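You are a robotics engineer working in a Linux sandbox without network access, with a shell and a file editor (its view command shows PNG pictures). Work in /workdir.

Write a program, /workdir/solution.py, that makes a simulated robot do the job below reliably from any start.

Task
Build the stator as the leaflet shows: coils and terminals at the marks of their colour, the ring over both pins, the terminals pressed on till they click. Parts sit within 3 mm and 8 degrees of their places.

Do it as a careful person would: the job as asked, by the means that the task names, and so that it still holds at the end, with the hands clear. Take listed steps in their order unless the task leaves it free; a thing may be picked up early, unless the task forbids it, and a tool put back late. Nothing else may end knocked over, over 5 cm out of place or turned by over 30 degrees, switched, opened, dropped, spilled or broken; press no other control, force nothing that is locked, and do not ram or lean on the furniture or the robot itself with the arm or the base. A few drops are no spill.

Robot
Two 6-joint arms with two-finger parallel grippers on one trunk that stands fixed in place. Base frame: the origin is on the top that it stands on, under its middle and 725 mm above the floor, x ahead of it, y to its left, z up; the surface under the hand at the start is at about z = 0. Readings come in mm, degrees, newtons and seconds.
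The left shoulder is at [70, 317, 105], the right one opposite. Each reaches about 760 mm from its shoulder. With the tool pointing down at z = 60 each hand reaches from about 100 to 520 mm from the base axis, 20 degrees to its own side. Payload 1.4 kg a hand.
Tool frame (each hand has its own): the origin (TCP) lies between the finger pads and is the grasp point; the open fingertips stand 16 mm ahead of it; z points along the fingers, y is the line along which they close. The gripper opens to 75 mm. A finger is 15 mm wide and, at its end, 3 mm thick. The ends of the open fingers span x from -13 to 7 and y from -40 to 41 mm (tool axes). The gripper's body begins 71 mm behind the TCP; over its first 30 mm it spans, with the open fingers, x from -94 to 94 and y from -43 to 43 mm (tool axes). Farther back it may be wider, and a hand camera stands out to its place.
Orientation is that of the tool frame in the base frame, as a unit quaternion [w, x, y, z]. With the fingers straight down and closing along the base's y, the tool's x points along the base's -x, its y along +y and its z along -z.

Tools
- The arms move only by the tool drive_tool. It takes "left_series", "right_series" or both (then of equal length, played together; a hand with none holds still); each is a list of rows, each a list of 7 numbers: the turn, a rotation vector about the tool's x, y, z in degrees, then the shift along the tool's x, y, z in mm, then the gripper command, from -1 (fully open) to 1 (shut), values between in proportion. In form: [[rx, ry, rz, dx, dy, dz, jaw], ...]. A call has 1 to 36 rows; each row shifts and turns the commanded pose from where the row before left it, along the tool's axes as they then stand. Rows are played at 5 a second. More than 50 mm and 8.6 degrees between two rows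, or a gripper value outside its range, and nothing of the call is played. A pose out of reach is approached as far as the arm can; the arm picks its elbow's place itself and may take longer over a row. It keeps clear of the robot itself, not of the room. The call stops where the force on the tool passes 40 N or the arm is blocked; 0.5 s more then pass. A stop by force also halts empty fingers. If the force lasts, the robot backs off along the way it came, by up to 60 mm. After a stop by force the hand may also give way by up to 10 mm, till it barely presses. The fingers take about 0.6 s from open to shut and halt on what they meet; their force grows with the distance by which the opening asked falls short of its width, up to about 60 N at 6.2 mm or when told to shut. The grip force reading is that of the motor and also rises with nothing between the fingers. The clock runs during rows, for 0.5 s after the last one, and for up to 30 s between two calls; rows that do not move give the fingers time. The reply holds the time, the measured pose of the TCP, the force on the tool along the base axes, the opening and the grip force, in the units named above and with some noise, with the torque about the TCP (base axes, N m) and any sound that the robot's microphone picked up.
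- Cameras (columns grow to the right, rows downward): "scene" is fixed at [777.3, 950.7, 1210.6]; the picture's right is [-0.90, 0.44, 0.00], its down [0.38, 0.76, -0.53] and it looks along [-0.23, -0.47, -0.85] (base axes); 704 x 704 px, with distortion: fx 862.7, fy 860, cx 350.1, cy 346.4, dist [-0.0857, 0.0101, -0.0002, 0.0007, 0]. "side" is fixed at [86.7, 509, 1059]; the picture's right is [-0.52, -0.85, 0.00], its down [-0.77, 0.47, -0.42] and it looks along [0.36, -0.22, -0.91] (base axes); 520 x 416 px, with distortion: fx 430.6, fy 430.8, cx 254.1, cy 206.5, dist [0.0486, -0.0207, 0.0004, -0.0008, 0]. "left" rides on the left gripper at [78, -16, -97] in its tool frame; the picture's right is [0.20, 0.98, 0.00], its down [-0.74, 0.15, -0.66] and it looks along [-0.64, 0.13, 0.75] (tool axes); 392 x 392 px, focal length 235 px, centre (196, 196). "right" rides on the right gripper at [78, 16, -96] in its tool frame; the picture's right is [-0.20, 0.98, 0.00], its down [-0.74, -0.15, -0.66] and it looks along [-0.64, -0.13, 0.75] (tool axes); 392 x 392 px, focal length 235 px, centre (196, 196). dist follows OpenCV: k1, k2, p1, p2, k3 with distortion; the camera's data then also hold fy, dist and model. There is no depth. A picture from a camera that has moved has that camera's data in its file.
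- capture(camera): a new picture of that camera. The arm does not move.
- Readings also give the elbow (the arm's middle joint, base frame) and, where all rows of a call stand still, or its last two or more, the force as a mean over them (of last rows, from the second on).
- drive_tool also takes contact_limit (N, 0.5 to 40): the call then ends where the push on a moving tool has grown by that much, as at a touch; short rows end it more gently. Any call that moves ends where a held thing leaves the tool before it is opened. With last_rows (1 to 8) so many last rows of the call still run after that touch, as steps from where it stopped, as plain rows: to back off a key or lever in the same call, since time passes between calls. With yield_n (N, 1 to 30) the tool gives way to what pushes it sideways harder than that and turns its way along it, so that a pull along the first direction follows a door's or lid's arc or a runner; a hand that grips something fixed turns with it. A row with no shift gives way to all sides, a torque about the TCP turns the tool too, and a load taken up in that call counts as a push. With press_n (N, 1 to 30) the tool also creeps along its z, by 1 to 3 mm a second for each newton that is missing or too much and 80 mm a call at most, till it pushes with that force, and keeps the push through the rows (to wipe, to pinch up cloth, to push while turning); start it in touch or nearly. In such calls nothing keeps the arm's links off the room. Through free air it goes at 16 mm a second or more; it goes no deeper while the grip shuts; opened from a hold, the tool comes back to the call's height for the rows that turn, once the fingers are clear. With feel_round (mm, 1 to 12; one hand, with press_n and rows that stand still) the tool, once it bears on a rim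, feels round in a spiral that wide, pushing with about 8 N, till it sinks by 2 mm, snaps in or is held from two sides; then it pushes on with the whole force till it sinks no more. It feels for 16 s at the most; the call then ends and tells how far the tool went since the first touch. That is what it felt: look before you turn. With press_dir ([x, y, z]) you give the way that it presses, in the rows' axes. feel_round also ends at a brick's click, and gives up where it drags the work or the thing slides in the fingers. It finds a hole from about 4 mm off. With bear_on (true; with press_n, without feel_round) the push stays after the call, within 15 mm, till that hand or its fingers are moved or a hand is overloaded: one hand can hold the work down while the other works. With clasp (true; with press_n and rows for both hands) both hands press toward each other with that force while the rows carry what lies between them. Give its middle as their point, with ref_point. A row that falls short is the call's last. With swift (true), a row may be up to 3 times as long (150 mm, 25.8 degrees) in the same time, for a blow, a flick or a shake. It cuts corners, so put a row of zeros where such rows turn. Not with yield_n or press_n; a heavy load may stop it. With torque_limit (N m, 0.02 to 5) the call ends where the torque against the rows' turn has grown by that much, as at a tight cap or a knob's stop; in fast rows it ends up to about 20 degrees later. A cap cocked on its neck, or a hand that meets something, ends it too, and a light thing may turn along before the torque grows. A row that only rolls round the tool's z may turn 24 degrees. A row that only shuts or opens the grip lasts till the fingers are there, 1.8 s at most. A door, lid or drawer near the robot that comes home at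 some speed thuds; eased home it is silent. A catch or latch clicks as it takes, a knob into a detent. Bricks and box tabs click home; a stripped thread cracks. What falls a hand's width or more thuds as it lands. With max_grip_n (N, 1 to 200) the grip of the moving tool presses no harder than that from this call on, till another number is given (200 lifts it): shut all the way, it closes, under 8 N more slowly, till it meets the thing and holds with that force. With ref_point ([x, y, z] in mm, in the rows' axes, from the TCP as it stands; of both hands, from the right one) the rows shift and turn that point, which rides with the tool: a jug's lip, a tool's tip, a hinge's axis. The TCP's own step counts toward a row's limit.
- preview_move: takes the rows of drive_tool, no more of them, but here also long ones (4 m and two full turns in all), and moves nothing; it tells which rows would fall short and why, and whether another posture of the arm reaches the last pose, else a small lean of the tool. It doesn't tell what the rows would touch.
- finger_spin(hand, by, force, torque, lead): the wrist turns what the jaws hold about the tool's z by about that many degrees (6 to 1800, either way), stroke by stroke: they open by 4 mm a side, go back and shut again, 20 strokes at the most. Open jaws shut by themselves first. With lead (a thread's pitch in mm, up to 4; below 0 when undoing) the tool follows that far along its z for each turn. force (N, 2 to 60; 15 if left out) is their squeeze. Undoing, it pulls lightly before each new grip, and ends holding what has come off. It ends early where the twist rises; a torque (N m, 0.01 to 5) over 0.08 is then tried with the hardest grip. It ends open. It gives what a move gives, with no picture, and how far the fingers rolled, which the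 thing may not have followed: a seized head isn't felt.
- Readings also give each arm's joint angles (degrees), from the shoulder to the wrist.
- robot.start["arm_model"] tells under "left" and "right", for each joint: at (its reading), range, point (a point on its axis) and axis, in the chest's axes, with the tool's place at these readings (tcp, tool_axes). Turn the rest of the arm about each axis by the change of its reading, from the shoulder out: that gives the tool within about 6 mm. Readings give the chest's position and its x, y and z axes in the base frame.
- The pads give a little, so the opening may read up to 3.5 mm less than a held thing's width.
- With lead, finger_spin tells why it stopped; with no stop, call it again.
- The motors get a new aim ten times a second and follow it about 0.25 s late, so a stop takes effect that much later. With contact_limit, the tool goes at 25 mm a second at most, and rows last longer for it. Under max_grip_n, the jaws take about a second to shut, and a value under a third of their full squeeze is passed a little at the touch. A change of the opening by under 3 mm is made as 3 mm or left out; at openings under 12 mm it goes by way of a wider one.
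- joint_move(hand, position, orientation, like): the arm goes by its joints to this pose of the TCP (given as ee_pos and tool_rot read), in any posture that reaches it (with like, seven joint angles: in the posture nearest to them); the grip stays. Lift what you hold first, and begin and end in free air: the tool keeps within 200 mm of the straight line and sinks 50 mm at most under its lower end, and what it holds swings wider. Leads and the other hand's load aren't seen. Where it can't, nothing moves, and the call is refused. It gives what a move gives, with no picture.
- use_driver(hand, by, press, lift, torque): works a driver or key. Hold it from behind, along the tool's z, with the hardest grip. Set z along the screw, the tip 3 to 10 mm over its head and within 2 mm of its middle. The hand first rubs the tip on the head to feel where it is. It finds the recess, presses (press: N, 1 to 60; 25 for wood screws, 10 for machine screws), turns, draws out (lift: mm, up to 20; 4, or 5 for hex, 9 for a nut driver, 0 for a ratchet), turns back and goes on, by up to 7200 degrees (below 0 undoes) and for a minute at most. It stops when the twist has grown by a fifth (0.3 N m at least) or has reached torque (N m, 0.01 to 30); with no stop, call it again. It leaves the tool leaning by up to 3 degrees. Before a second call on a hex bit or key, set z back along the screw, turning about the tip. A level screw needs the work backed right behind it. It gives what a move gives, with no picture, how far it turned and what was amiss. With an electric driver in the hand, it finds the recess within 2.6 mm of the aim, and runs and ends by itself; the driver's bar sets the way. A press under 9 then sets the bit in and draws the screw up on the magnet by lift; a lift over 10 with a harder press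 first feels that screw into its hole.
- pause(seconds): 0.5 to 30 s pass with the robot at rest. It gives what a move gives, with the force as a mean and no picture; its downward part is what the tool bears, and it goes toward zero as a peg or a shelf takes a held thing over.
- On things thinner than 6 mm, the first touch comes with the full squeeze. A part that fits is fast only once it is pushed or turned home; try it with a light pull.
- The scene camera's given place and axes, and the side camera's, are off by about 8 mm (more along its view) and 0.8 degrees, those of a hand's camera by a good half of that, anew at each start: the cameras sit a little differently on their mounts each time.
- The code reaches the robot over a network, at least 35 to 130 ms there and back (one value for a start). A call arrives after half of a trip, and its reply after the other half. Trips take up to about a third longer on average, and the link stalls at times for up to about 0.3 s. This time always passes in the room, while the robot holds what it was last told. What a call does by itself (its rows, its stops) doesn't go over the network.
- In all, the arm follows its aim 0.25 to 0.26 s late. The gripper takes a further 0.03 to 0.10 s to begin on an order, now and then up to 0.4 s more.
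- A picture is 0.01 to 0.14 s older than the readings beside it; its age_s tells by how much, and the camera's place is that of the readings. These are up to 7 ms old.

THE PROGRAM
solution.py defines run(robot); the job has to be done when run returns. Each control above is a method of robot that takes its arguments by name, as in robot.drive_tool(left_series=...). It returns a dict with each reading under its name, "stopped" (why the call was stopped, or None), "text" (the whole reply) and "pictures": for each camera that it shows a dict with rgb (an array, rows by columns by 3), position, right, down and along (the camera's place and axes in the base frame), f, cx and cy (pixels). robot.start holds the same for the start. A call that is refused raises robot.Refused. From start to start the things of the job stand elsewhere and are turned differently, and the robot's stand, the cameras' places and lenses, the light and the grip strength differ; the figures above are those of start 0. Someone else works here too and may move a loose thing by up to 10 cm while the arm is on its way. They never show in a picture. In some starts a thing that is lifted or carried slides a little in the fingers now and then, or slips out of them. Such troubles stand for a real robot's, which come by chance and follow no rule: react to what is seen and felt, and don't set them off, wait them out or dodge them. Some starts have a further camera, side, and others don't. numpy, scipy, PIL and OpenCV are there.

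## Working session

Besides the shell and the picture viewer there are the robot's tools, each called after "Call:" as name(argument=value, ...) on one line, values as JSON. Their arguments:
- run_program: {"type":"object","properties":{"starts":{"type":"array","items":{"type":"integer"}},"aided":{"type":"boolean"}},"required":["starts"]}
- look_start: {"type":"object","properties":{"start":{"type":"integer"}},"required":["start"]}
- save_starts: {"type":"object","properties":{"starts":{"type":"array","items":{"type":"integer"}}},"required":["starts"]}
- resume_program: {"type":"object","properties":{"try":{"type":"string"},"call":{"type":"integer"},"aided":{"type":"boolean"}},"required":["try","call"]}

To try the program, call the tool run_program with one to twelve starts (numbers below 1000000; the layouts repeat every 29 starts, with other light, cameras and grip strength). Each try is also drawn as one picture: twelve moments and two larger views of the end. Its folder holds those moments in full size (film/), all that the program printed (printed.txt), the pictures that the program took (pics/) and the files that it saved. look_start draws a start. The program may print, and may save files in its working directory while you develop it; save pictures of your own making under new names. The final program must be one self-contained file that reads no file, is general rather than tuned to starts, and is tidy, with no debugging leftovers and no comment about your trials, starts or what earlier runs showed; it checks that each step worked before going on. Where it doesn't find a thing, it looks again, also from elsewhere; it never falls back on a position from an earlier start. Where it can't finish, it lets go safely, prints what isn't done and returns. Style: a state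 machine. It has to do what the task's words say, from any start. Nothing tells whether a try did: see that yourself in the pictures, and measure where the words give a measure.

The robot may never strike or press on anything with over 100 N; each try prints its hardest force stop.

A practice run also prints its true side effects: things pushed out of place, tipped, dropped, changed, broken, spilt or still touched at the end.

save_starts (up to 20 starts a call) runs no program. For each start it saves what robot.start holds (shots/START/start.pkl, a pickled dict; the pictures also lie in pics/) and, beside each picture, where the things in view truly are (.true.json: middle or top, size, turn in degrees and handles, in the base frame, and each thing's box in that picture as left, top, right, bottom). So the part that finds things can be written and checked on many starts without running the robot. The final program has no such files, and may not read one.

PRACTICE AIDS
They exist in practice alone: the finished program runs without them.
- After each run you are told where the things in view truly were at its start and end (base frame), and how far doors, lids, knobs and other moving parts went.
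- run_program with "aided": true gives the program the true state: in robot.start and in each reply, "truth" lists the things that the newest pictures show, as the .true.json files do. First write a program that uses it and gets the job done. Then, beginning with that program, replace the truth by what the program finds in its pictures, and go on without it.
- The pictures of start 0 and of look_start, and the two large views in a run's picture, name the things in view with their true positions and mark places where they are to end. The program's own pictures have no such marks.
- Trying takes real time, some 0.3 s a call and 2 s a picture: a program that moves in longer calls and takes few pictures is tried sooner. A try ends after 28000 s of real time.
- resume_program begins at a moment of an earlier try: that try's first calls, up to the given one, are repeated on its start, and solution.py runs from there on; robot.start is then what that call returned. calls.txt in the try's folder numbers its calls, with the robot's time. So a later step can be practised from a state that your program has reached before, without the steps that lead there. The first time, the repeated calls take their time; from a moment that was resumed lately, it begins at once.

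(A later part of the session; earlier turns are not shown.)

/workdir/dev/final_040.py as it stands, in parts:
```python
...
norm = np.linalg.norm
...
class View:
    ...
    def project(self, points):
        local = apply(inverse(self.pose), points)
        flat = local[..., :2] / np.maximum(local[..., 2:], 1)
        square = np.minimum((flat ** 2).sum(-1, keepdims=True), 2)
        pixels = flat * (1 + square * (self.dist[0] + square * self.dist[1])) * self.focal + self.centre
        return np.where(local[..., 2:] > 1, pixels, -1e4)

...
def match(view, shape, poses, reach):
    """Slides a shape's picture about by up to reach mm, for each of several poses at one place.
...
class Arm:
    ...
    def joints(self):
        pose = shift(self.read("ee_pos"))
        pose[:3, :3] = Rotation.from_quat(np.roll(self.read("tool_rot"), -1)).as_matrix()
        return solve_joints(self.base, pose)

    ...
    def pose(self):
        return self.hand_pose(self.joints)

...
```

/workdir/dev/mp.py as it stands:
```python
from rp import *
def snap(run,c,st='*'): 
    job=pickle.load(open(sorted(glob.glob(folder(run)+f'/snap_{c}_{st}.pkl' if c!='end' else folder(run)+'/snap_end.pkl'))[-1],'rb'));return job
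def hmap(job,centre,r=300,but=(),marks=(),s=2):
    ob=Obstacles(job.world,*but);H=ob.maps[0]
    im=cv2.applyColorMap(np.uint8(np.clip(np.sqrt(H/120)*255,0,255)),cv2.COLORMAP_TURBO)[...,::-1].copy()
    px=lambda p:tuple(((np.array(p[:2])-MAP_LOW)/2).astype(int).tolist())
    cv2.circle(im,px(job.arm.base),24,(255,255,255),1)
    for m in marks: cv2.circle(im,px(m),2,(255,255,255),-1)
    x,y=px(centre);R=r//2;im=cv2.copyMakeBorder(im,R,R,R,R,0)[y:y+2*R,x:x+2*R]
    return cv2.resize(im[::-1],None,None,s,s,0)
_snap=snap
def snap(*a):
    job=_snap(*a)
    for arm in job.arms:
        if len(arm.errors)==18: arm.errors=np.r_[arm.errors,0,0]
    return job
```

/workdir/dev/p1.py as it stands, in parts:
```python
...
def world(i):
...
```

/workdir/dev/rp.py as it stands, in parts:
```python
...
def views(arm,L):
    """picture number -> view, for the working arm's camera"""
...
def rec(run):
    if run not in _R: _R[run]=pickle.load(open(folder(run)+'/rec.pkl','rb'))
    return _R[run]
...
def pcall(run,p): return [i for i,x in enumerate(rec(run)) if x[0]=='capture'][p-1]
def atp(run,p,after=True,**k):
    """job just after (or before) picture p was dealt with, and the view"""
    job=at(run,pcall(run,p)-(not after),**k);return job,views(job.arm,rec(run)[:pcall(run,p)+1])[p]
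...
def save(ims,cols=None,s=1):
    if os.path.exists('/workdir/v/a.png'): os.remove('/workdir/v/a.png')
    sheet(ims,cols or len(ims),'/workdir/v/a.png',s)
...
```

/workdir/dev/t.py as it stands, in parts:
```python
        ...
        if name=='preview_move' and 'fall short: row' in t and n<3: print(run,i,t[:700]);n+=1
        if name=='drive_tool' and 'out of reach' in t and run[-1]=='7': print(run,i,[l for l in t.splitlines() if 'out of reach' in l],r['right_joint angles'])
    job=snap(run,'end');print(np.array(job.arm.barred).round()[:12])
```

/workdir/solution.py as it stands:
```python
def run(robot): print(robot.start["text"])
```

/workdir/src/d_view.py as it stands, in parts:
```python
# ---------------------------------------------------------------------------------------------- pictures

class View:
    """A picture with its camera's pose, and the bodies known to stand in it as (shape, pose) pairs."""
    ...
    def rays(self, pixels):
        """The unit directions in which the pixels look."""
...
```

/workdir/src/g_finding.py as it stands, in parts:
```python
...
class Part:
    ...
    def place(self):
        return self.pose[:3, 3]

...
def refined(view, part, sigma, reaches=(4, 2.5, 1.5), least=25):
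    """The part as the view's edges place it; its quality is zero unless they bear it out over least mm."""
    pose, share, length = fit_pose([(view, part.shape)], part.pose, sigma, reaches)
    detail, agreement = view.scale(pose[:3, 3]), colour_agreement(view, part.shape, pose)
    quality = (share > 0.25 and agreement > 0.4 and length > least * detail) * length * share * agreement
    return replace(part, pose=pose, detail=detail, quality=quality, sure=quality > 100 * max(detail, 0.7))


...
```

```bash
cd /workdir; cp dev/final_040.py solution.py; cd dev; cat > q21.py <<'E'
from mp import *
run='041_start179';L=rec(run);job=snap(run,'end');V=views(job.arm,L);ims=[]
for p in range(138,173):
    if p not in V: continue
    v=V[p];P=np.array([765,-368,8.]);px=v.project(P)
    im=np.uint8(v.rgb).copy()
    x,y=px.round().astype(int).clip(0,391);r=55
    cv2.circle(im,(int(x),int(y)),1,(255,0,0),-1)
    im=cv2.resize(np.pad(im,((r,r),(r,r),(0,0)))[y:y+2*r,x:x+2*r],(187,187),interpolation=cv2.INTER_CUBIC);d=P-v.pose[:3,3]
    cv2.putText(im,'%d d%.0f e%.0f'%(p,norm(d),np.degrees(np.arcsin(-d[2]/norm(d)))),(3,16),0,.55,(255,0,255),2);ims.append(im)
save(ims[:32],8)
E
python3 q21.py
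```

```text
(no output)
```

View /workdir/v/a.png

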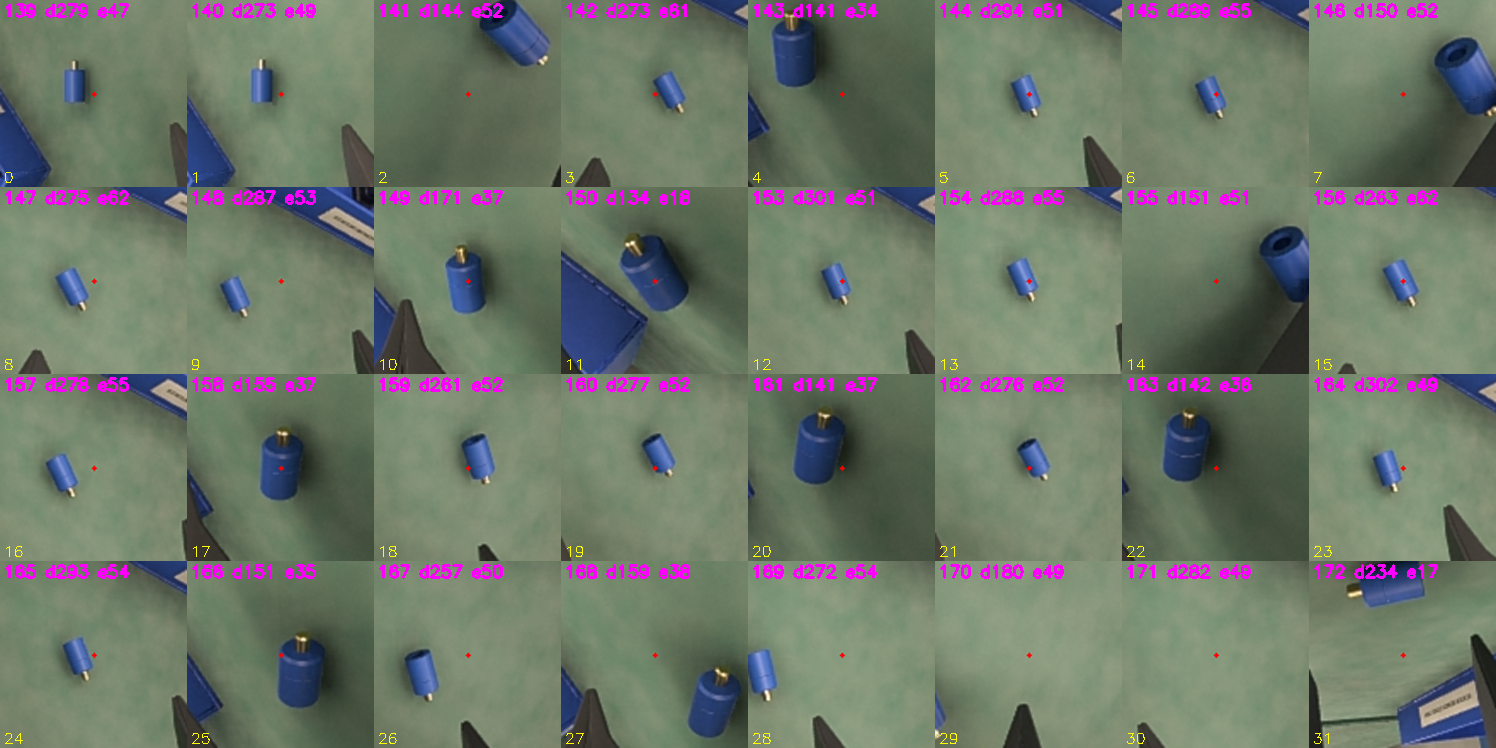

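```bash
cd /workdir; cmp solution.py dev/final_040.py && echo built; grep -n "^def grounded" -A24 src/g_finding.py; grep -n "^def sighted" -A16 src/g_finding.py; cd dev; python3 - <<'E'
from mp import *
for p in (141,142,143,146,147,149,150,155,158,161,163,166):
    job,v=atp('041_start179',p)
    for q in job.world.parts:
        if q.place[0]>690 and q.place[1]<-300:
            f=match(v,q.shape,[q.pose],12)[0][1]
            print(p,q,q.place.round(),'q%.0f d%.1f'%(q.quality,q.detail),q.sure,'| free fit',refined(v,q,(15,15,15,3,3,3),(5,3,2,1.5)).place.round(),'cam',v.pose[:3,3].round(),v.joints.round())
E
```

```text
built
203:def grounded(view, part):
204-    """A part that seems about as low as the top is taken to rest on it, which tells its range better than its size."""
205-    if part.lowest > (7 if part.kind != "coil" else 3 if part.detail < 1.2 else -2):
206-        return part
207-    pose = part.pose
208-    if part.kind != "coil":
209-        up = pose[2, :3] * ([0, 0, 1] if abs(pose[2, 2]) > 0.7 else [1, 1, 0])
210-        axis = np.cross(pose[:3, :3] @ up / norm(up), Z)
211-        pose = nudge(pose, np.r_[0, 0, 0, np.degrees(axis)])
212-    ray = part.place - view.pose[:3, 3]
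213-    pose = shift(-ray / ray[2] * apply(pose, part.shape.corners)[:, 2].min()) @ pose
214-    found = sighted(view, replace(part, pose=pose), (3, 3, 0.1, 0.3, 0.3, 5), (2.5, 1.5))
215-    return found if found.quality > 0.5 * part.quality else part
216-
217-
218-def identify(view, colour, pixel):
219-    """The coil or terminal that best explains the colour at a pixel, or None."""
220-    found = []
221-    behind = view.pose[2, 3] + view.free_range(np.array([pixel]))[0] * view.rays(pixel)[2]
222-    levels = (10, FLOOR, RIM, COIL_TOP, RING_TOP)
223-    supports = [0] if behind < 5 else [level for level in levels if abs(level - behind) < 30]
224-    for support, rarity, kind in itertools.product(supports, (0, 1), ("terminal", "coil")):
225-        shape = Part(kind, colour, None).shape
226-        for up in RESTS[kind][rarity]:
227-            lift = support or 2 * (kind == "coil")
135:def sighted(view, part, sigma=(6, 6, 4, 1.5, 1.5, 12), reaches=(4, 2.5, 1.5)):
136-    """Like refined, for a part that lies by itself: it has to explain all colour about it, so fainter edges do."""
137-    if part.kind == "ring":
138-        return refined(view, part, sigma, reaches)
139-    pose, share, length = fit_pose([(view, part.shape)], part.pose, sigma, reaches)
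140-    detail, overlap = view.scale(pose[:3, 3]), colour_overlap(view, part.shape, pose, part.colour)
141-    outline = length / max(detail, 0.7) / (120 if part.kind == "coil" else 20)
142-    sound = share > 0.15 and overlap > 0.45 and outline > 0.4 and colour_agreement(view, part.shape, pose) > 0.25
143-    sure = (sound and share > 0.22 and overlap > 0.6 and outline > 1
144-            and view.shows(apply(pose, 1.5 * part.shape.corners)).mean() > 0.7)
145-    return replace(part, pose=pose, detail=detail, quality=sound * length * share * overlap ** 2, sure=sure)
146-
147-
148-END_FOR_END = shift(-7 * Z) @ turn(180 * Y)
149-
150-
151-def tip_evidence(view, part):
Trouble in make_room: there is no way to take the blue terminal
141 blue terminal [ 794. -379.    2.] q80 d0.0 True | free fit [ 794. -379.    2.] cam [ 744. -282.  121.] [ -8.  75.  31.   6.  -7. -96.]
142 blue terminal [ 777. -374.    8.] q23 d0.9 True | free fit [ 782. -375.   -2.] cam [ 635. -349.  247.] [-19.  56.  41.  36.  29. -97.]
143 blue terminal [ 793. -374.    3.] q14 d1.6 False | free fit [ 795. -373.    2.] cam [ 685. -453.   87.] [-3. 74. 31.  8. -3. 86.]
Trouble in make_room: the blue terminal isn't where it was
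146 blue terminal [ 793. -383.    8.] q5 d1.4 False | free fit [ 788. -376.   16.] cam [ 730. -282.  125.] [ -8.  71.  33.  17.  -6. -97.]
Trouble in fetch: the blue terminal isn't where it was
147 blue terminal [ 750. -367.    8.] q15 d0.9 True | free fit [ 755. -367.   -6.] cam [ 635. -352.  250.] [-19.  56.  40.  37.  28. -97.]
Trouble in make_room: the blue terminal isn't where it was
149 blue terminal [ 767. -370.    8.] q30 d1.4 True | free fit [ 771. -367.    4.] cam [ 651. -445.  110.] [-2. 67. 33. 28. -3. 85.]
Trouble in make_room: the blue terminal isn't where it was
Trouble in make_room: the blue terminal isn't where it was
155 blue terminal [ 798. -390.    8.] q4 d1.4 False | free fit [ 795. -384.   13.] cam [ 730. -279.  125.] [ -8.  71.  33.  16.  -6. -97.]
158 blue terminal [ 759. -371.    8.] q2 d1.6 False | free fit [ 757. -373.    9.] cam [ 680. -458.  101.] [-4. 68. 35. 21.  6. 93.]
Trouble in make_room: there is no way to take the blue terminal
161 blue terminal [ 781. -367.    2.] q34 d0.0 True | free fit [ 781. -367.    2.] cam [ 699. -459.   93.] [-4. 71. 34. 11.  7. 93.]
163 blue terminal [ 783. -367.    4.] q30 d1.6 True | free fit [ 783. -367.    3.] cam [ 698. -462.   91.] [-4. 73. 31. 14.  7. 92.]
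166 blue terminal [ 760. -362.    4.] q48 d1.6 True | free fit [ 760. -362.    4.] cam [ 671. -449.   94.] [-2. 70. 35. 13. -3. 86.]
```

```bash
cd /workdir/dev; python3 - <<'E'
from mp import *
run='041_start179';L=rec(run);job=snap(run,'end');V=views(job.arm,L);ims=[]
for p in (142,147,156,145,148,157):
    c=pcall(run,p);pic=L[c][2]['pictures']['right'];v=V[p];prev=L[c-1]
    rows=np.array(prev[1]['right_series'])
    print(p,v.joints.round(1),prev[2]['right_joint angles'],pic.get('age_s'),len(rows),rows[-3:,:6].round(1).tolist())
    im=np.uint8(v.rgb).copy();x,y=v.project(np.array([765,-368,8.])).round().astype(int);cv2.circle(im,(int(x),int(y)),2,(255,0,0),-1);cv2.putText(im,str(p),(3,16),0,.55,(255,0,255),2);ims.append(im)
save(ims,3)
E
```

```text
142 [-18.6  55.9  41.3  35.6  28.5 -96.8] [-18.7, 56.0, 0.0, 41.2, 36.0, 61.6, 96.6] 0.024 8 [[2.6, -0.3, 1.4, -11.5, -20.3, 16.5], [2.6, -0.3, 1.4, -11.5, -20.2, 16.5], [0.0, -0.0, 0.0, -0.0, -0.0, 0.0]]
147 [-18.8  56.   40.2  37.1  28.4 -97.1] [-19.0, 56.3, 0.0, 39.3, 37.7, 61.7, 96.9] 0.021 5 [[3.7, 6.2, 2.7, -3.6, -0.3, -29.8], [3.2, 6.4, 3.2, 1.3, -1.2, -33.7], [0.0, -0.0, 0.0, 0.0, -0.0, 0.0]]
156 [-19.5  60.2  34.   40.3  28.5 -96.8] [-19.6, 60.6, 0.0, 32.7, 41.0, 61.6, 96.6] 0.042 5 [[3.6, 6.1, 2.8, -5.8, 1.2, -28.8], [3.2, 6.3, 3.3, -0.9, 0.7, -33.1], [-0.0, 0.0, -0.0, 0.0, 0.0, -0.0]]
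145 [-19.2  45.5  60.1  28.7  29.5 -95.8] [-19.3, 45.6, 0.0, 59.9, 29.1, 60.5, 95.6] 0.017 2 [[-0.5, -0.6, 0.6, -10.8, 18.3, 11.4], [-0.0, -0.0, 0.0, 0.0, 0.0, 0.0]]
148 [-19.2  43.5  64.9  27.1  29.2 -96.1] [-19.3, 43.5, 0.0, 64.7, 27.6, 60.9, 95.9] 0.025 3 [[0.2, 0.3, -0.3, -0.2, -18.7, -4.5], [0.2, 0.3, -0.3, 1.2, -29.4, -8.6], [-0.0, -0.0, -0.0, 0.0, 0.0, 0.0]]
157 [-19.3  47.4  58.3  30.   28.9 -96.1] [-19.4, 47.5, 0.0, 57.9, 30.4, 61.2, 96.0] 0.039 3 [[0.3, 0.4, -0.4, 4.6, -13.1, -6.5], [0.3, 0.4, -0.4, 5.3, -20.1, -9.1], [-0.0, 0.0, -0.0, 0.0, 0.0, 0.0]]
```

View /workdir/v/a.png

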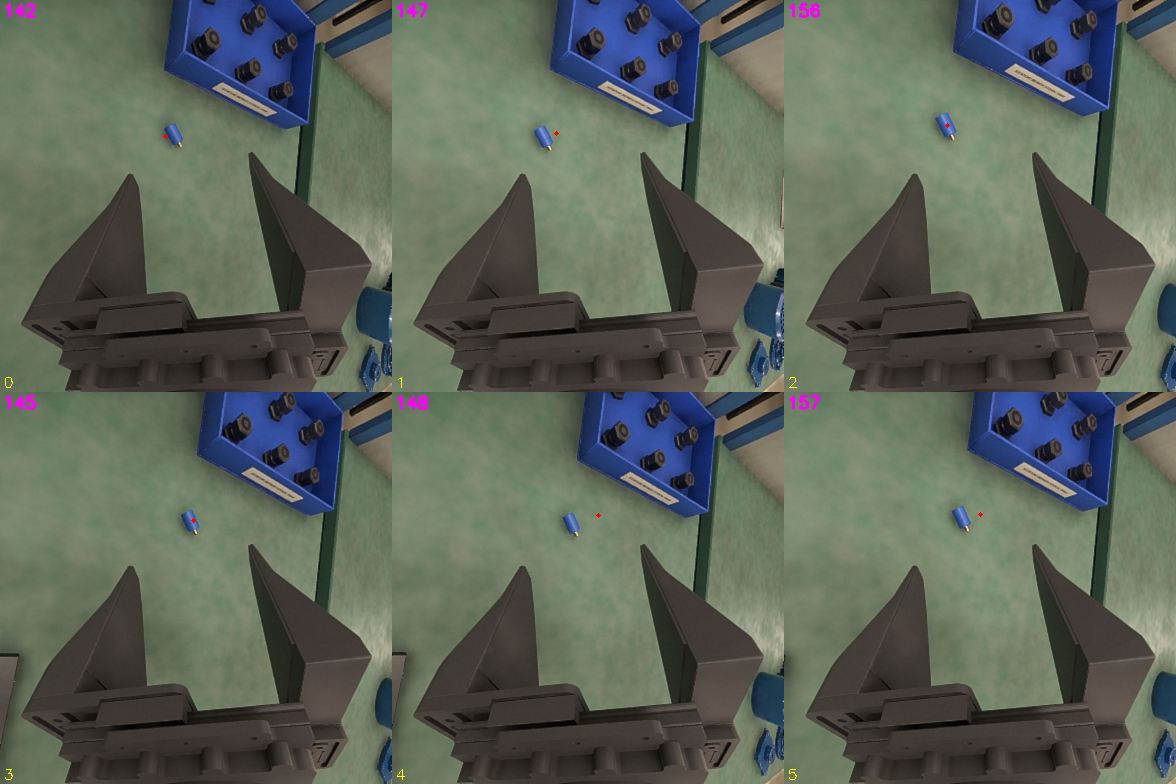

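```bash
cd /workdir/dev; python3 - <<'E'
from mp import *
run='041_start179';L=rec(run);job=snap(run,'end');V=views(job.arm,L)
for p,px in ((142,(165,70)),(147,(159,70)),(156,(170,54)),(145,(198,62)),(148,(186,67)),(157,(184,58))):
    c=pcall(run,p);raw=View(L[c][2]['pictures']['right']);out=[]
    for v in (raw,V[p]):
        r=v.rays(np.array(px,float));out.append((v.pose[:3,3]-r*v.pose[2,3]/r[2]).round())
    P=L[c-1][2];print(p,out,raw.pose[:3,3].round(),raw.pose[:3,2].round(3),P['right_ee_pos'],P['time_s'],[k for k in L[c][2] if k!='pictures'], L[c][2]['text'][:60])
print(job.arm.errors)
E
```

```text
142 [array([ 849., -314.,   -0.]), array([ 814., -308.,    0.])] [ 642. -350.  251.] [ 0.47 -0.36 -0.81] [702.5, -392.9, 149.3] 977.8 ['stopped', 'text', 'taken'] taken
147 [array([ 841., -314.,   -0.]), array([ 806., -308.,    0.])] [ 642. -353.  254.] [ 0.46 -0.36 -0.81] [701.9, -396.4, 154.6] 1025.2 ['stopped', 'text', 'taken'] taken
156 [array([ 859., -316.,    0.]), array([ 824., -310.,    0.])] [ 649. -362.  245.] [ 0.45 -0.36 -0.82] [706.4, -405.6, 144.9] 1059.5 ['stopped', 'text', 'taken'] taken
145 [array([ 863., -314.,    0.]), array([ 824., -307.,    0.])] [ 611. -345.  249.] [ 0.46 -0.35 -0.82] [670.1, -386.2, 146.4] 1017.5 ['stopped', 'text', 'taken'] taken
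148 [array([ 818., -313.,    0.]), array([ 783., -305.,    0.])] [ 604. -343.  242.] [ 0.44 -0.34 -0.83] [660.5, -383.8, 138.0] 1028.8 ['stopped', 'text', 'taken'] taken
157 [array([ 832., -310.,    0.]), array([ 797., -303.,    0.])] [ 617. -348.  240.] [ 0.44 -0.35 -0.83] [673.2, -390.1, 136.6] 1063.0 ['stopped', 'text', 'taken'] taken
[ 0.   -0.44  0.65  3.05  0.46  1.63 -0.    0.07  0.04  0.62  1.17  0.    0.89  2.93 -6.1  -0.23  0.57 -0.1  -0.39 -0.54]
```

```bash
cd /workdir/dev; python3 -c "
from mp import *
print(pcall('041_start179',148))"; cat > ../solution.py <<'E'
import numpy as np,cv2
def run(robot):
    def shot(tag):
        p=robot.capture(camera='right')['pictures']['right'];im=p['rgb'].astype(int)
        m=np.uint8((im[...,2]>im[...,1]+25)&(im[...,2]>im[...,0]+40));n,_,st,c=cv2.connectedComponentsWithStats(m)
        print(tag,np.round(p['position'],1),np.round(p['along'],3),p.get('age_s'),[c[i].round(1).tolist() for i in range(1,n) if st[i,4]>100 and c[i,0]<330])
    shot('at once')
    for k in range(3):
        r=robot.pause(seconds=0.5);shot(str(r['right_joint angles']))
    for s in (1,-1,1,-1):
        r=robot.drive_tool(right_series=[[0,0,0,0,s*20,0,-0.86],[0,0,0,0,0,0,-0.86]]);shot('%d %s'%(s,r['right_joint angles']))
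        r=robot.pause(seconds=1);shot('   '+str(r['right_joint angles']))
E
```

```text
811
```

Call:
resume_program(try="041_start179", call=810)

```text
start 179: the program ran to its end; ended at 1043 s after 23 calls; force stops 0; side effects: none; picture: runs/043_start179/film.png
truly, at the start (base frame, mm): red coil middle [174.0, -64.0, 31.0], turned -45.0 degrees; red coil middle [555.0, -298.0, 26.0], turned 37.0 degrees; yellow coil middle [224.0, -113.0, 31.0], turned -45.0 degrees; yellow coil middle [404.0, -396.0, 31.0], turned -46.0 degrees; blue coil middle [139.0, -99.0, 31.0], turned -45.0 degrees; blue coil middle [612.0, -349.0, 26.0], turned 116.0 degrees; red coil middle [453.0, -446.0, 31.0], turned -46.0 degrees; red coil middle [112.0, -193.0, 26.0], turned 123.0 degrees; yellow coil middle [489.0, -411.0, 31.0], turned -46.0 degrees; yellow coil middle [378.0, -31.0, 26.0], turned -13.0 degrees; blue coil middle [440.0, -361.0, 31.0], turned -46.0 degrees; blue coil middle [259.0, -77.0, 31.0], turned -45.0 degrees; connection ring middle [93.0, 113.0, 13.0], turned 38.0 degrees; red terminal middle [521.0, -579.0, 8.0], turned -28.0 degrees; yellow terminal middle [616.0, -532.0, 8.0], turned 177.0 degrees; blue terminal middle [800.0, -377.0, 8.0], turned 87.0 degrees
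truly, at the end (base frame, mm): red coil middle [330.0, -161.0, 46.0], turned 134.0 degrees; red coil middle [317.0, -184.0, 46.0], turned 165.0 degrees; yellow coil middle [331.0, -235.0, 46.0], turned -135.0 degrees; yellow coil middle [405.0, -160.0, 46.0], turned 45.0 degrees; blue coil middle [354.0, -249.0, 46.0], turned -106.0 degrees; blue coil middle [382.0, -147.0, 46.0], turned 75.0 degrees; red coil middle [405.0, -235.0, 46.0], turned -44.0 degrees; red coil middle [419.0, -211.0, 46.0], turned -15.0 degrees; yellow coil middle [419.0, -185.0, 46.0], turned 15.0 degrees; yellow coil middle [317.0, -212.0, 46.0], turned -165.0 degrees; blue coil middle [382.0, -249.0, 46.0], turned -76.0 degrees; blue coil middle [354.0, -147.0, 46.0], turned 105.0 degrees; connection ring middle [363.0, -193.0, 84.0], turned -45.0 degrees; red terminal middle [317.0, -203.0, 99.0], turned 167.0 degrees; yellow terminal middle [331.0, -234.0, 99.0], turned 139.0 degrees; blue terminal middle [778.0, -371.0, 7.0], turned 173.0 degrees
at once [ 604.  -342.7  241.7] [ 0.442 -0.345 -0.828] 0.025 [[264.2, 49.4], [179.4, 130.7]]
[-19.3, 43.2, 0.0, 65.4, 26.9, 60.9, 95.9] [ 602.8 -342.1  241.8] [ 0.446 -0.346 -0.825] 0.041 [[291.5, 47.1], [203.7, 122.8]]
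[-19.3, 43.2, 0.0, 65.5, 26.9, 60.9, 95.9] [ 602.7 -342.2  241.7] [ 0.445 -0.346 -0.826] 0.037 [[291.6, 47.1], [203.7, 122.7]]
[-19.3, 43.2, 0.0, 65.5, 26.9, 60.9, 95.9] [ 602.7 -342.2  241.7] [ 0.445 -0.346 -0.826] 0.032 [[291.7, 47.0], [203.8, 122.7]]
1 [-19.5, 46.2, 0.0, 56.0, 32.2, 60.7, 95.7] [ 612.8 -348.2  261.8] [ 0.463 -0.353 -0.813] 0.018 [[268.5, 48.2], [180.9, 127.9]]
   [-19.5, 46.2, 0.0, 56.0, 32.2, 60.7, 95.7] [ 612.8 -348.3  261.8] [ 0.463 -0.353 -0.813] 0.037 [[268.5, 48.2], [180.9, 127.9]]
-1 [-19.5, 43.5, 0.0, 65.7, 27.6, 60.7, 95.6] [ 602.1 -343.4  236.4] [ 0.431 -0.34  -0.836] 0.033 [[301.4, 45.1], [210.3, 118.4]]
   [-19.5, 43.5, 0.0, 65.7, 27.6, 60.7, 95.6] [ 602.  -343.4  236.4] [ 0.431 -0.34  -0.836] 0.028 [[301.3, 45.1], [210.3, 118.4]]
1 [-19.5, 46.4, 0.0, 55.5, 33.0, 60.7, 95.6] [ 612.9 -347.9  260.6] [ 0.454 -0.349 -0.82 ] 0.014 [[272.0, 47.9], [183.6, 127.1]]
   [-19.5, 46.4, 0.0, 55.5, 33.0, 60.7, 95.6] [ 612.8 -347.9  260.8] [ 0.455 -0.35  -0.819] 0.033 [[272.1, 47.9], [183.5, 127.1]]
-1 [-19.5, 43.3, 0.0, 65.9, 27.3, 60.7, 95.6] [ 601.2 -343.9  238.2] [ 0.436 -0.342 -0.832] 0.039 [[299.5, 45.3], [209.0, 118.8]]
   [-19.4, 43.2, 0.0, 66.0, 27.2, 60.7, 95.6] [ 601.3 -342.8  237.9] [ 0.436 -0.342 -0.832] 0.018 [[298.7, 45.5], [208.6, 119.0]]
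```

```bash
cd /workdir; cp dev/final_040.py solution.py
```

```text
(no output)
```

```bash
cd /workdir; cmp solution.py dev/final_040.py && echo same; wc -l solution.py src/*.py; ls; ls runs 2>/dev/null | tail -5
```

```text
same
  2435 solution.py
    91 src/a_geometry.py
    84 src/b_shape.py
   105 src/c_models.py
   261 src/d_view.py
    69 src/e_kinematics.py
   182 src/f_arm.py
   283 src/g_finding.py
   175 src/h_world.py
   347 src/i_planning.py
   327 src/j_worker.py
   522 src/k_job.py
  4881 total
dev
pics
runs
shots
solution.py
src
src_bak_034
start0
v
040_start183
041_start176
041_start179
042_start176
043_start179
```

```bash
cd /workdir; cat src/f_arm.py
```

```text
# ---------------------------------------------------------------------------------------------- the arm

# What makes the camera lie elsewhere than it is read: six joint offsets, six joint sags per N m, the camera's seat
# as a shift and a turn, and the stand's tilt.
USUAL_ERRORS = np.r_[0, 0, 0, 0, 0, 0, 0, 0.05, 0.09, 0.45, 0.7, 0, 0, 0, 0, 0, 0, 0, 0, -0.75]
ERROR_SPREAD = np.r_[0.3, 2, 2, 2, 2, 2, 0.01, 0.05, 0.07, 0.3, 0.3, 0.01, 5, 5, 5, 0.4, 0.4, 0.4, 0.25, 0.4]
BARRED = "a posture is barred"


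class Arm:
    """One arm with its camera. It is driven by joint angles as the motors read them, and learns where these lead."""

    def __init__(self, robot, side):
        self.robot, self.side = robot, side
        self.base = np.array([60, 300.0 if side == "left" else -300.0, 105])
        self.reply = robot.start
        self.aim = self.joints
        self.jaw = -1.0
        self.mount = inverse(tool_pose(self.base, self.joints)) @ stated_pose(robot.start["pictures"][side])
        self.eye = self.mount
        self.errors = USUAL_ERRORS
        self.sightings, self.barred = [], []
        self.clicks = 0
        self.adrift = False

    def read(self, name):
        return np.array(self.reply[f"{self.side}_{name}"], float)

    @property
    def joints(self):
        pose = shift(self.read("ee_pos"))
        pose[:3, :3] = Rotation.from_quat(np.roll(self.read("tool_rot"), -1)).as_matrix()
        return solve_joints(self.base, pose)

    @property
    def width(self):
        return float(self.read("width"))

    @property
    def span(self):
        """The opening for which the fingers need room in the rows to come."""
        return max(self.width, 37.6 * (1 - self.jaw))

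    @property
    def pose(self):
        return self.hand_pose(self.joints)

    def camera_pose(self, joints, errors=None, torques=None):
        errors = self.errors if errors is None else errors
        torques = gravity_torques(self.base, joints) if torques is None else torques
        true = joints + errors[:6] + errors[6:12] * torques
        return self.tilt(errors) @ tool_pose(self.base, true) @ nudge(self.mount, errors[12:18])

    def tilt(self, errors):
        return shift(self.base) @ turn([*errors[18:20], 0]) @ shift(-self.base)

    def hand_pose(self, joints):
        return self.camera_pose(joints) @ inverse(self.eye)

    def joints_for(self, poses):
        cameras = inverse(self.tilt(self.errors)) @ poses @ self.eye
        true = solve_joints(self.base, cameras @ inverse(nudge(self.mount, self.errors[12:18])))
        return true - self.errors[:6] - self.errors[6:12] * gravity_torques(self.base, true - self.errors[:6])

    def look(self):
        picture = self.robot.capture(camera=self.side)["pictures"][self.side]
        view = View(picture)
        view.joints, view.width = solve_joints(self.base, view.pose @ inverse(self.mount)), self.width
        return self.placed(view)

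    def placed(self, view):
        """A view of this arm's camera, placed by what is known now."""
        view.pose = self.camera_pose(view.joints)
        view.hand = view.pose @ inverse(self.eye)
        view.bodies = [(finger_shape(round(view.width)), view.hand), (gripper_shape(), view.hand)]
        return view

    def calibrate(self, housing):
        """Fits the errors and the level housing's pose to the sightings: joints, and housing in the camera's frame."""
        joints, seen = map(np.array, zip(*self.sightings))
        torques = gravity_torques(self.base, joints)
        rim = shift(RIM * Z)

        def moved(values):
            return nudge(housing, np.array([*values[20:22], 0, 0, 0, values[22]]))

        def misses(values):
            gaps = inverse(moved(values) @ rim) @ self.camera_pose(joints, values[:20], torques) @ seen @ rim
            turns = Rotation.from_matrix(gaps[:, :3, :3]).as_rotvec(degrees=True)
            return np.r_[gaps[:, :3, 3].ravel() / 0.5, turns.ravel() / 0.25,
                         (values[:20] - USUAL_ERRORS) / ERROR_SPREAD]

        guess = np.r_[self.errors, 0, 0, 0]
        values = least_squares(misses, guess, loss="soft_l1", f_scale=2, x_scale="jac", max_nfev=30).x
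        self.errors = values[:20]
        return moved(values)

    def calibrate_fingers(self, views):
        """Finds the fingers in the camera's pictures."""
        shots = [(view.among([]), finger_shape(round(view.width, 1))) for view in views]
        span = np.arange(-14, 14.1, 1.5)
        offsets = grid(span, span, span[::2]).reshape(-1, 3) @ self.mount[:3, :3].T
        scores = 0
        for view, shape in shots:
            view.pose, view.bodies = self.mount, [(gripper_shape(), shift(14 * Z))]
            points, _, normals, materials, _ = visible_edges(view, shape, np.eye(4))
            outline = np.flatnonzero((materials == NOTHING).any(1))[::4]
            outward = (normals * np.where(materials[:, :1] == DARK, 1, -1))[outline]
            light = cv2.GaussianBlur(np.log(view.rgb.max(-1) + 20), (0, 0), 2)
            slope = sample(np.dstack(np.gradient(light)[::-1]), view.project(points[outline] + offsets[:, None]))
            scores = scores + np.clip((slope * outward).sum(-1), -0.03, 0.08).mean(1)
        guess = shift(offsets[scores.argmax()])
        fingers = fit_pose(shots, guess, [5, 5, 5, 0.4, 0.4, 0.4], (4, 3, 2, 1.5), np.eye(4))[0]
        self.eye = inverse(fingers) @ self.mount

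    def drive(self, path, mm=40, **options):
        """Plays a path of joint angles, in rows of at most mm. Returns why it stopped early, or None."""
        aims = [self.aim]
        for goal in path:
            line = tool_pose(self.base, np.linspace(aims[-1], goal, 9))
            steps = np.array([difference(b, a) for a, b in zip(line, line[1:])])
            count = int(8 * max(norm(steps[:, :3], axis=1).max() / mm, norm(steps[:, 3:], axis=1).max() / 8.2)) + 1
            aims += list(np.linspace(aims[-1], goal, count + 1)[1:])
        for first in range(0, len(aims) - 1, 36):
            stopped = self.play(np.array(aims[first:first + 37]), options)
            if stopped:
                return stopped
        return None

    def play(self, aims, options):
        """Plays one call's rows from the first aim on, unless the robot would keep its arm from one of them."""
        poses = tool_pose(self.base, aims)
        rows = [[*rotation_vector(move).tolist(), *move[:3, 3].tolist(), self.jaw]
                for move in inverse(poses[:-1]) @ poses[1:]]
        series = {f"{self.side}_series": rows}
        preview = self.robot.preview_move(**series)["text"] if np.ptp(aims, axis=0).max() > 3 else ""
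        short = re.search(r"fall short: row (\d+)", preview)
        if short:
            self.bar(aims[int(short[1])])
            return BARRED
        self.reply = self.robot.drive_tool(**series, **options)
        lines = self.reply["text"].splitlines()
        self.clicks += any("snap" in line or "click" in line for line in lines if line.startswith("heard"))
        for line in lines:
            if "leant on" in line:
                print("Warning:", line)
        stopped = self.reply["stopped"] or next((line for line in lines if "out of reach" in line), None)
        self.aim = aims[-1]
        if stopped or "press_n" in options:
            self.aim, self.adrift = self.joints, True
        if stopped and "row's line" in stopped:
            line = np.linspace(aims[:-1], aims[1:], 20).reshape(-1, 6)
            self.aim = line[norm(tool_pose(self.base, line)[:, :3, 3] - self.read("ee_pos"), axis=1).argmin()]
        return stopped

    def bar(self, joints):
        """Keeps plans away from a posture for a while."""
        self.barred = [joints, *(other for other in self.barred[:15] if norm(other - joints) > 1)]

    def anchor(self):
        """Rows go on from the robot's own aim. Where that isn't known exactly, a move to the spot sets it anew."""
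        if self.adrift:
            pose = tool_pose(self.base, self.aim)
            orientation = np.roll(Rotation.from_matrix(pose[:3, :3]).as_quat(), 1)
            with suppress(self.robot.Refused):
                self.reply = self.robot.joint_move(hand=self.side, position=pose[:3, 3].tolist(),
                                                   orientation=orientation.tolist(),
                                                   like=self.read("joint angles").tolist())
                self.adrift = False

    def open_to(self, width):
        """Sets the opening for the rows to come."""
        self.jaw = float(np.clip(1 - width / 37.6, -1, 1))

    def grip(self, width):
        self.open_to(width)
        self.drive([self.aim] * 4)


def shaken(joints, rows=8):
    """A path that trembles about joint angles less and less, which frees the joints from their friction."""
    return [joints + np.array([1, 1, -1, 1, -1, 1]) * (1 - row / rows) * (-1) ** row for row in range(rows + 1)]
```

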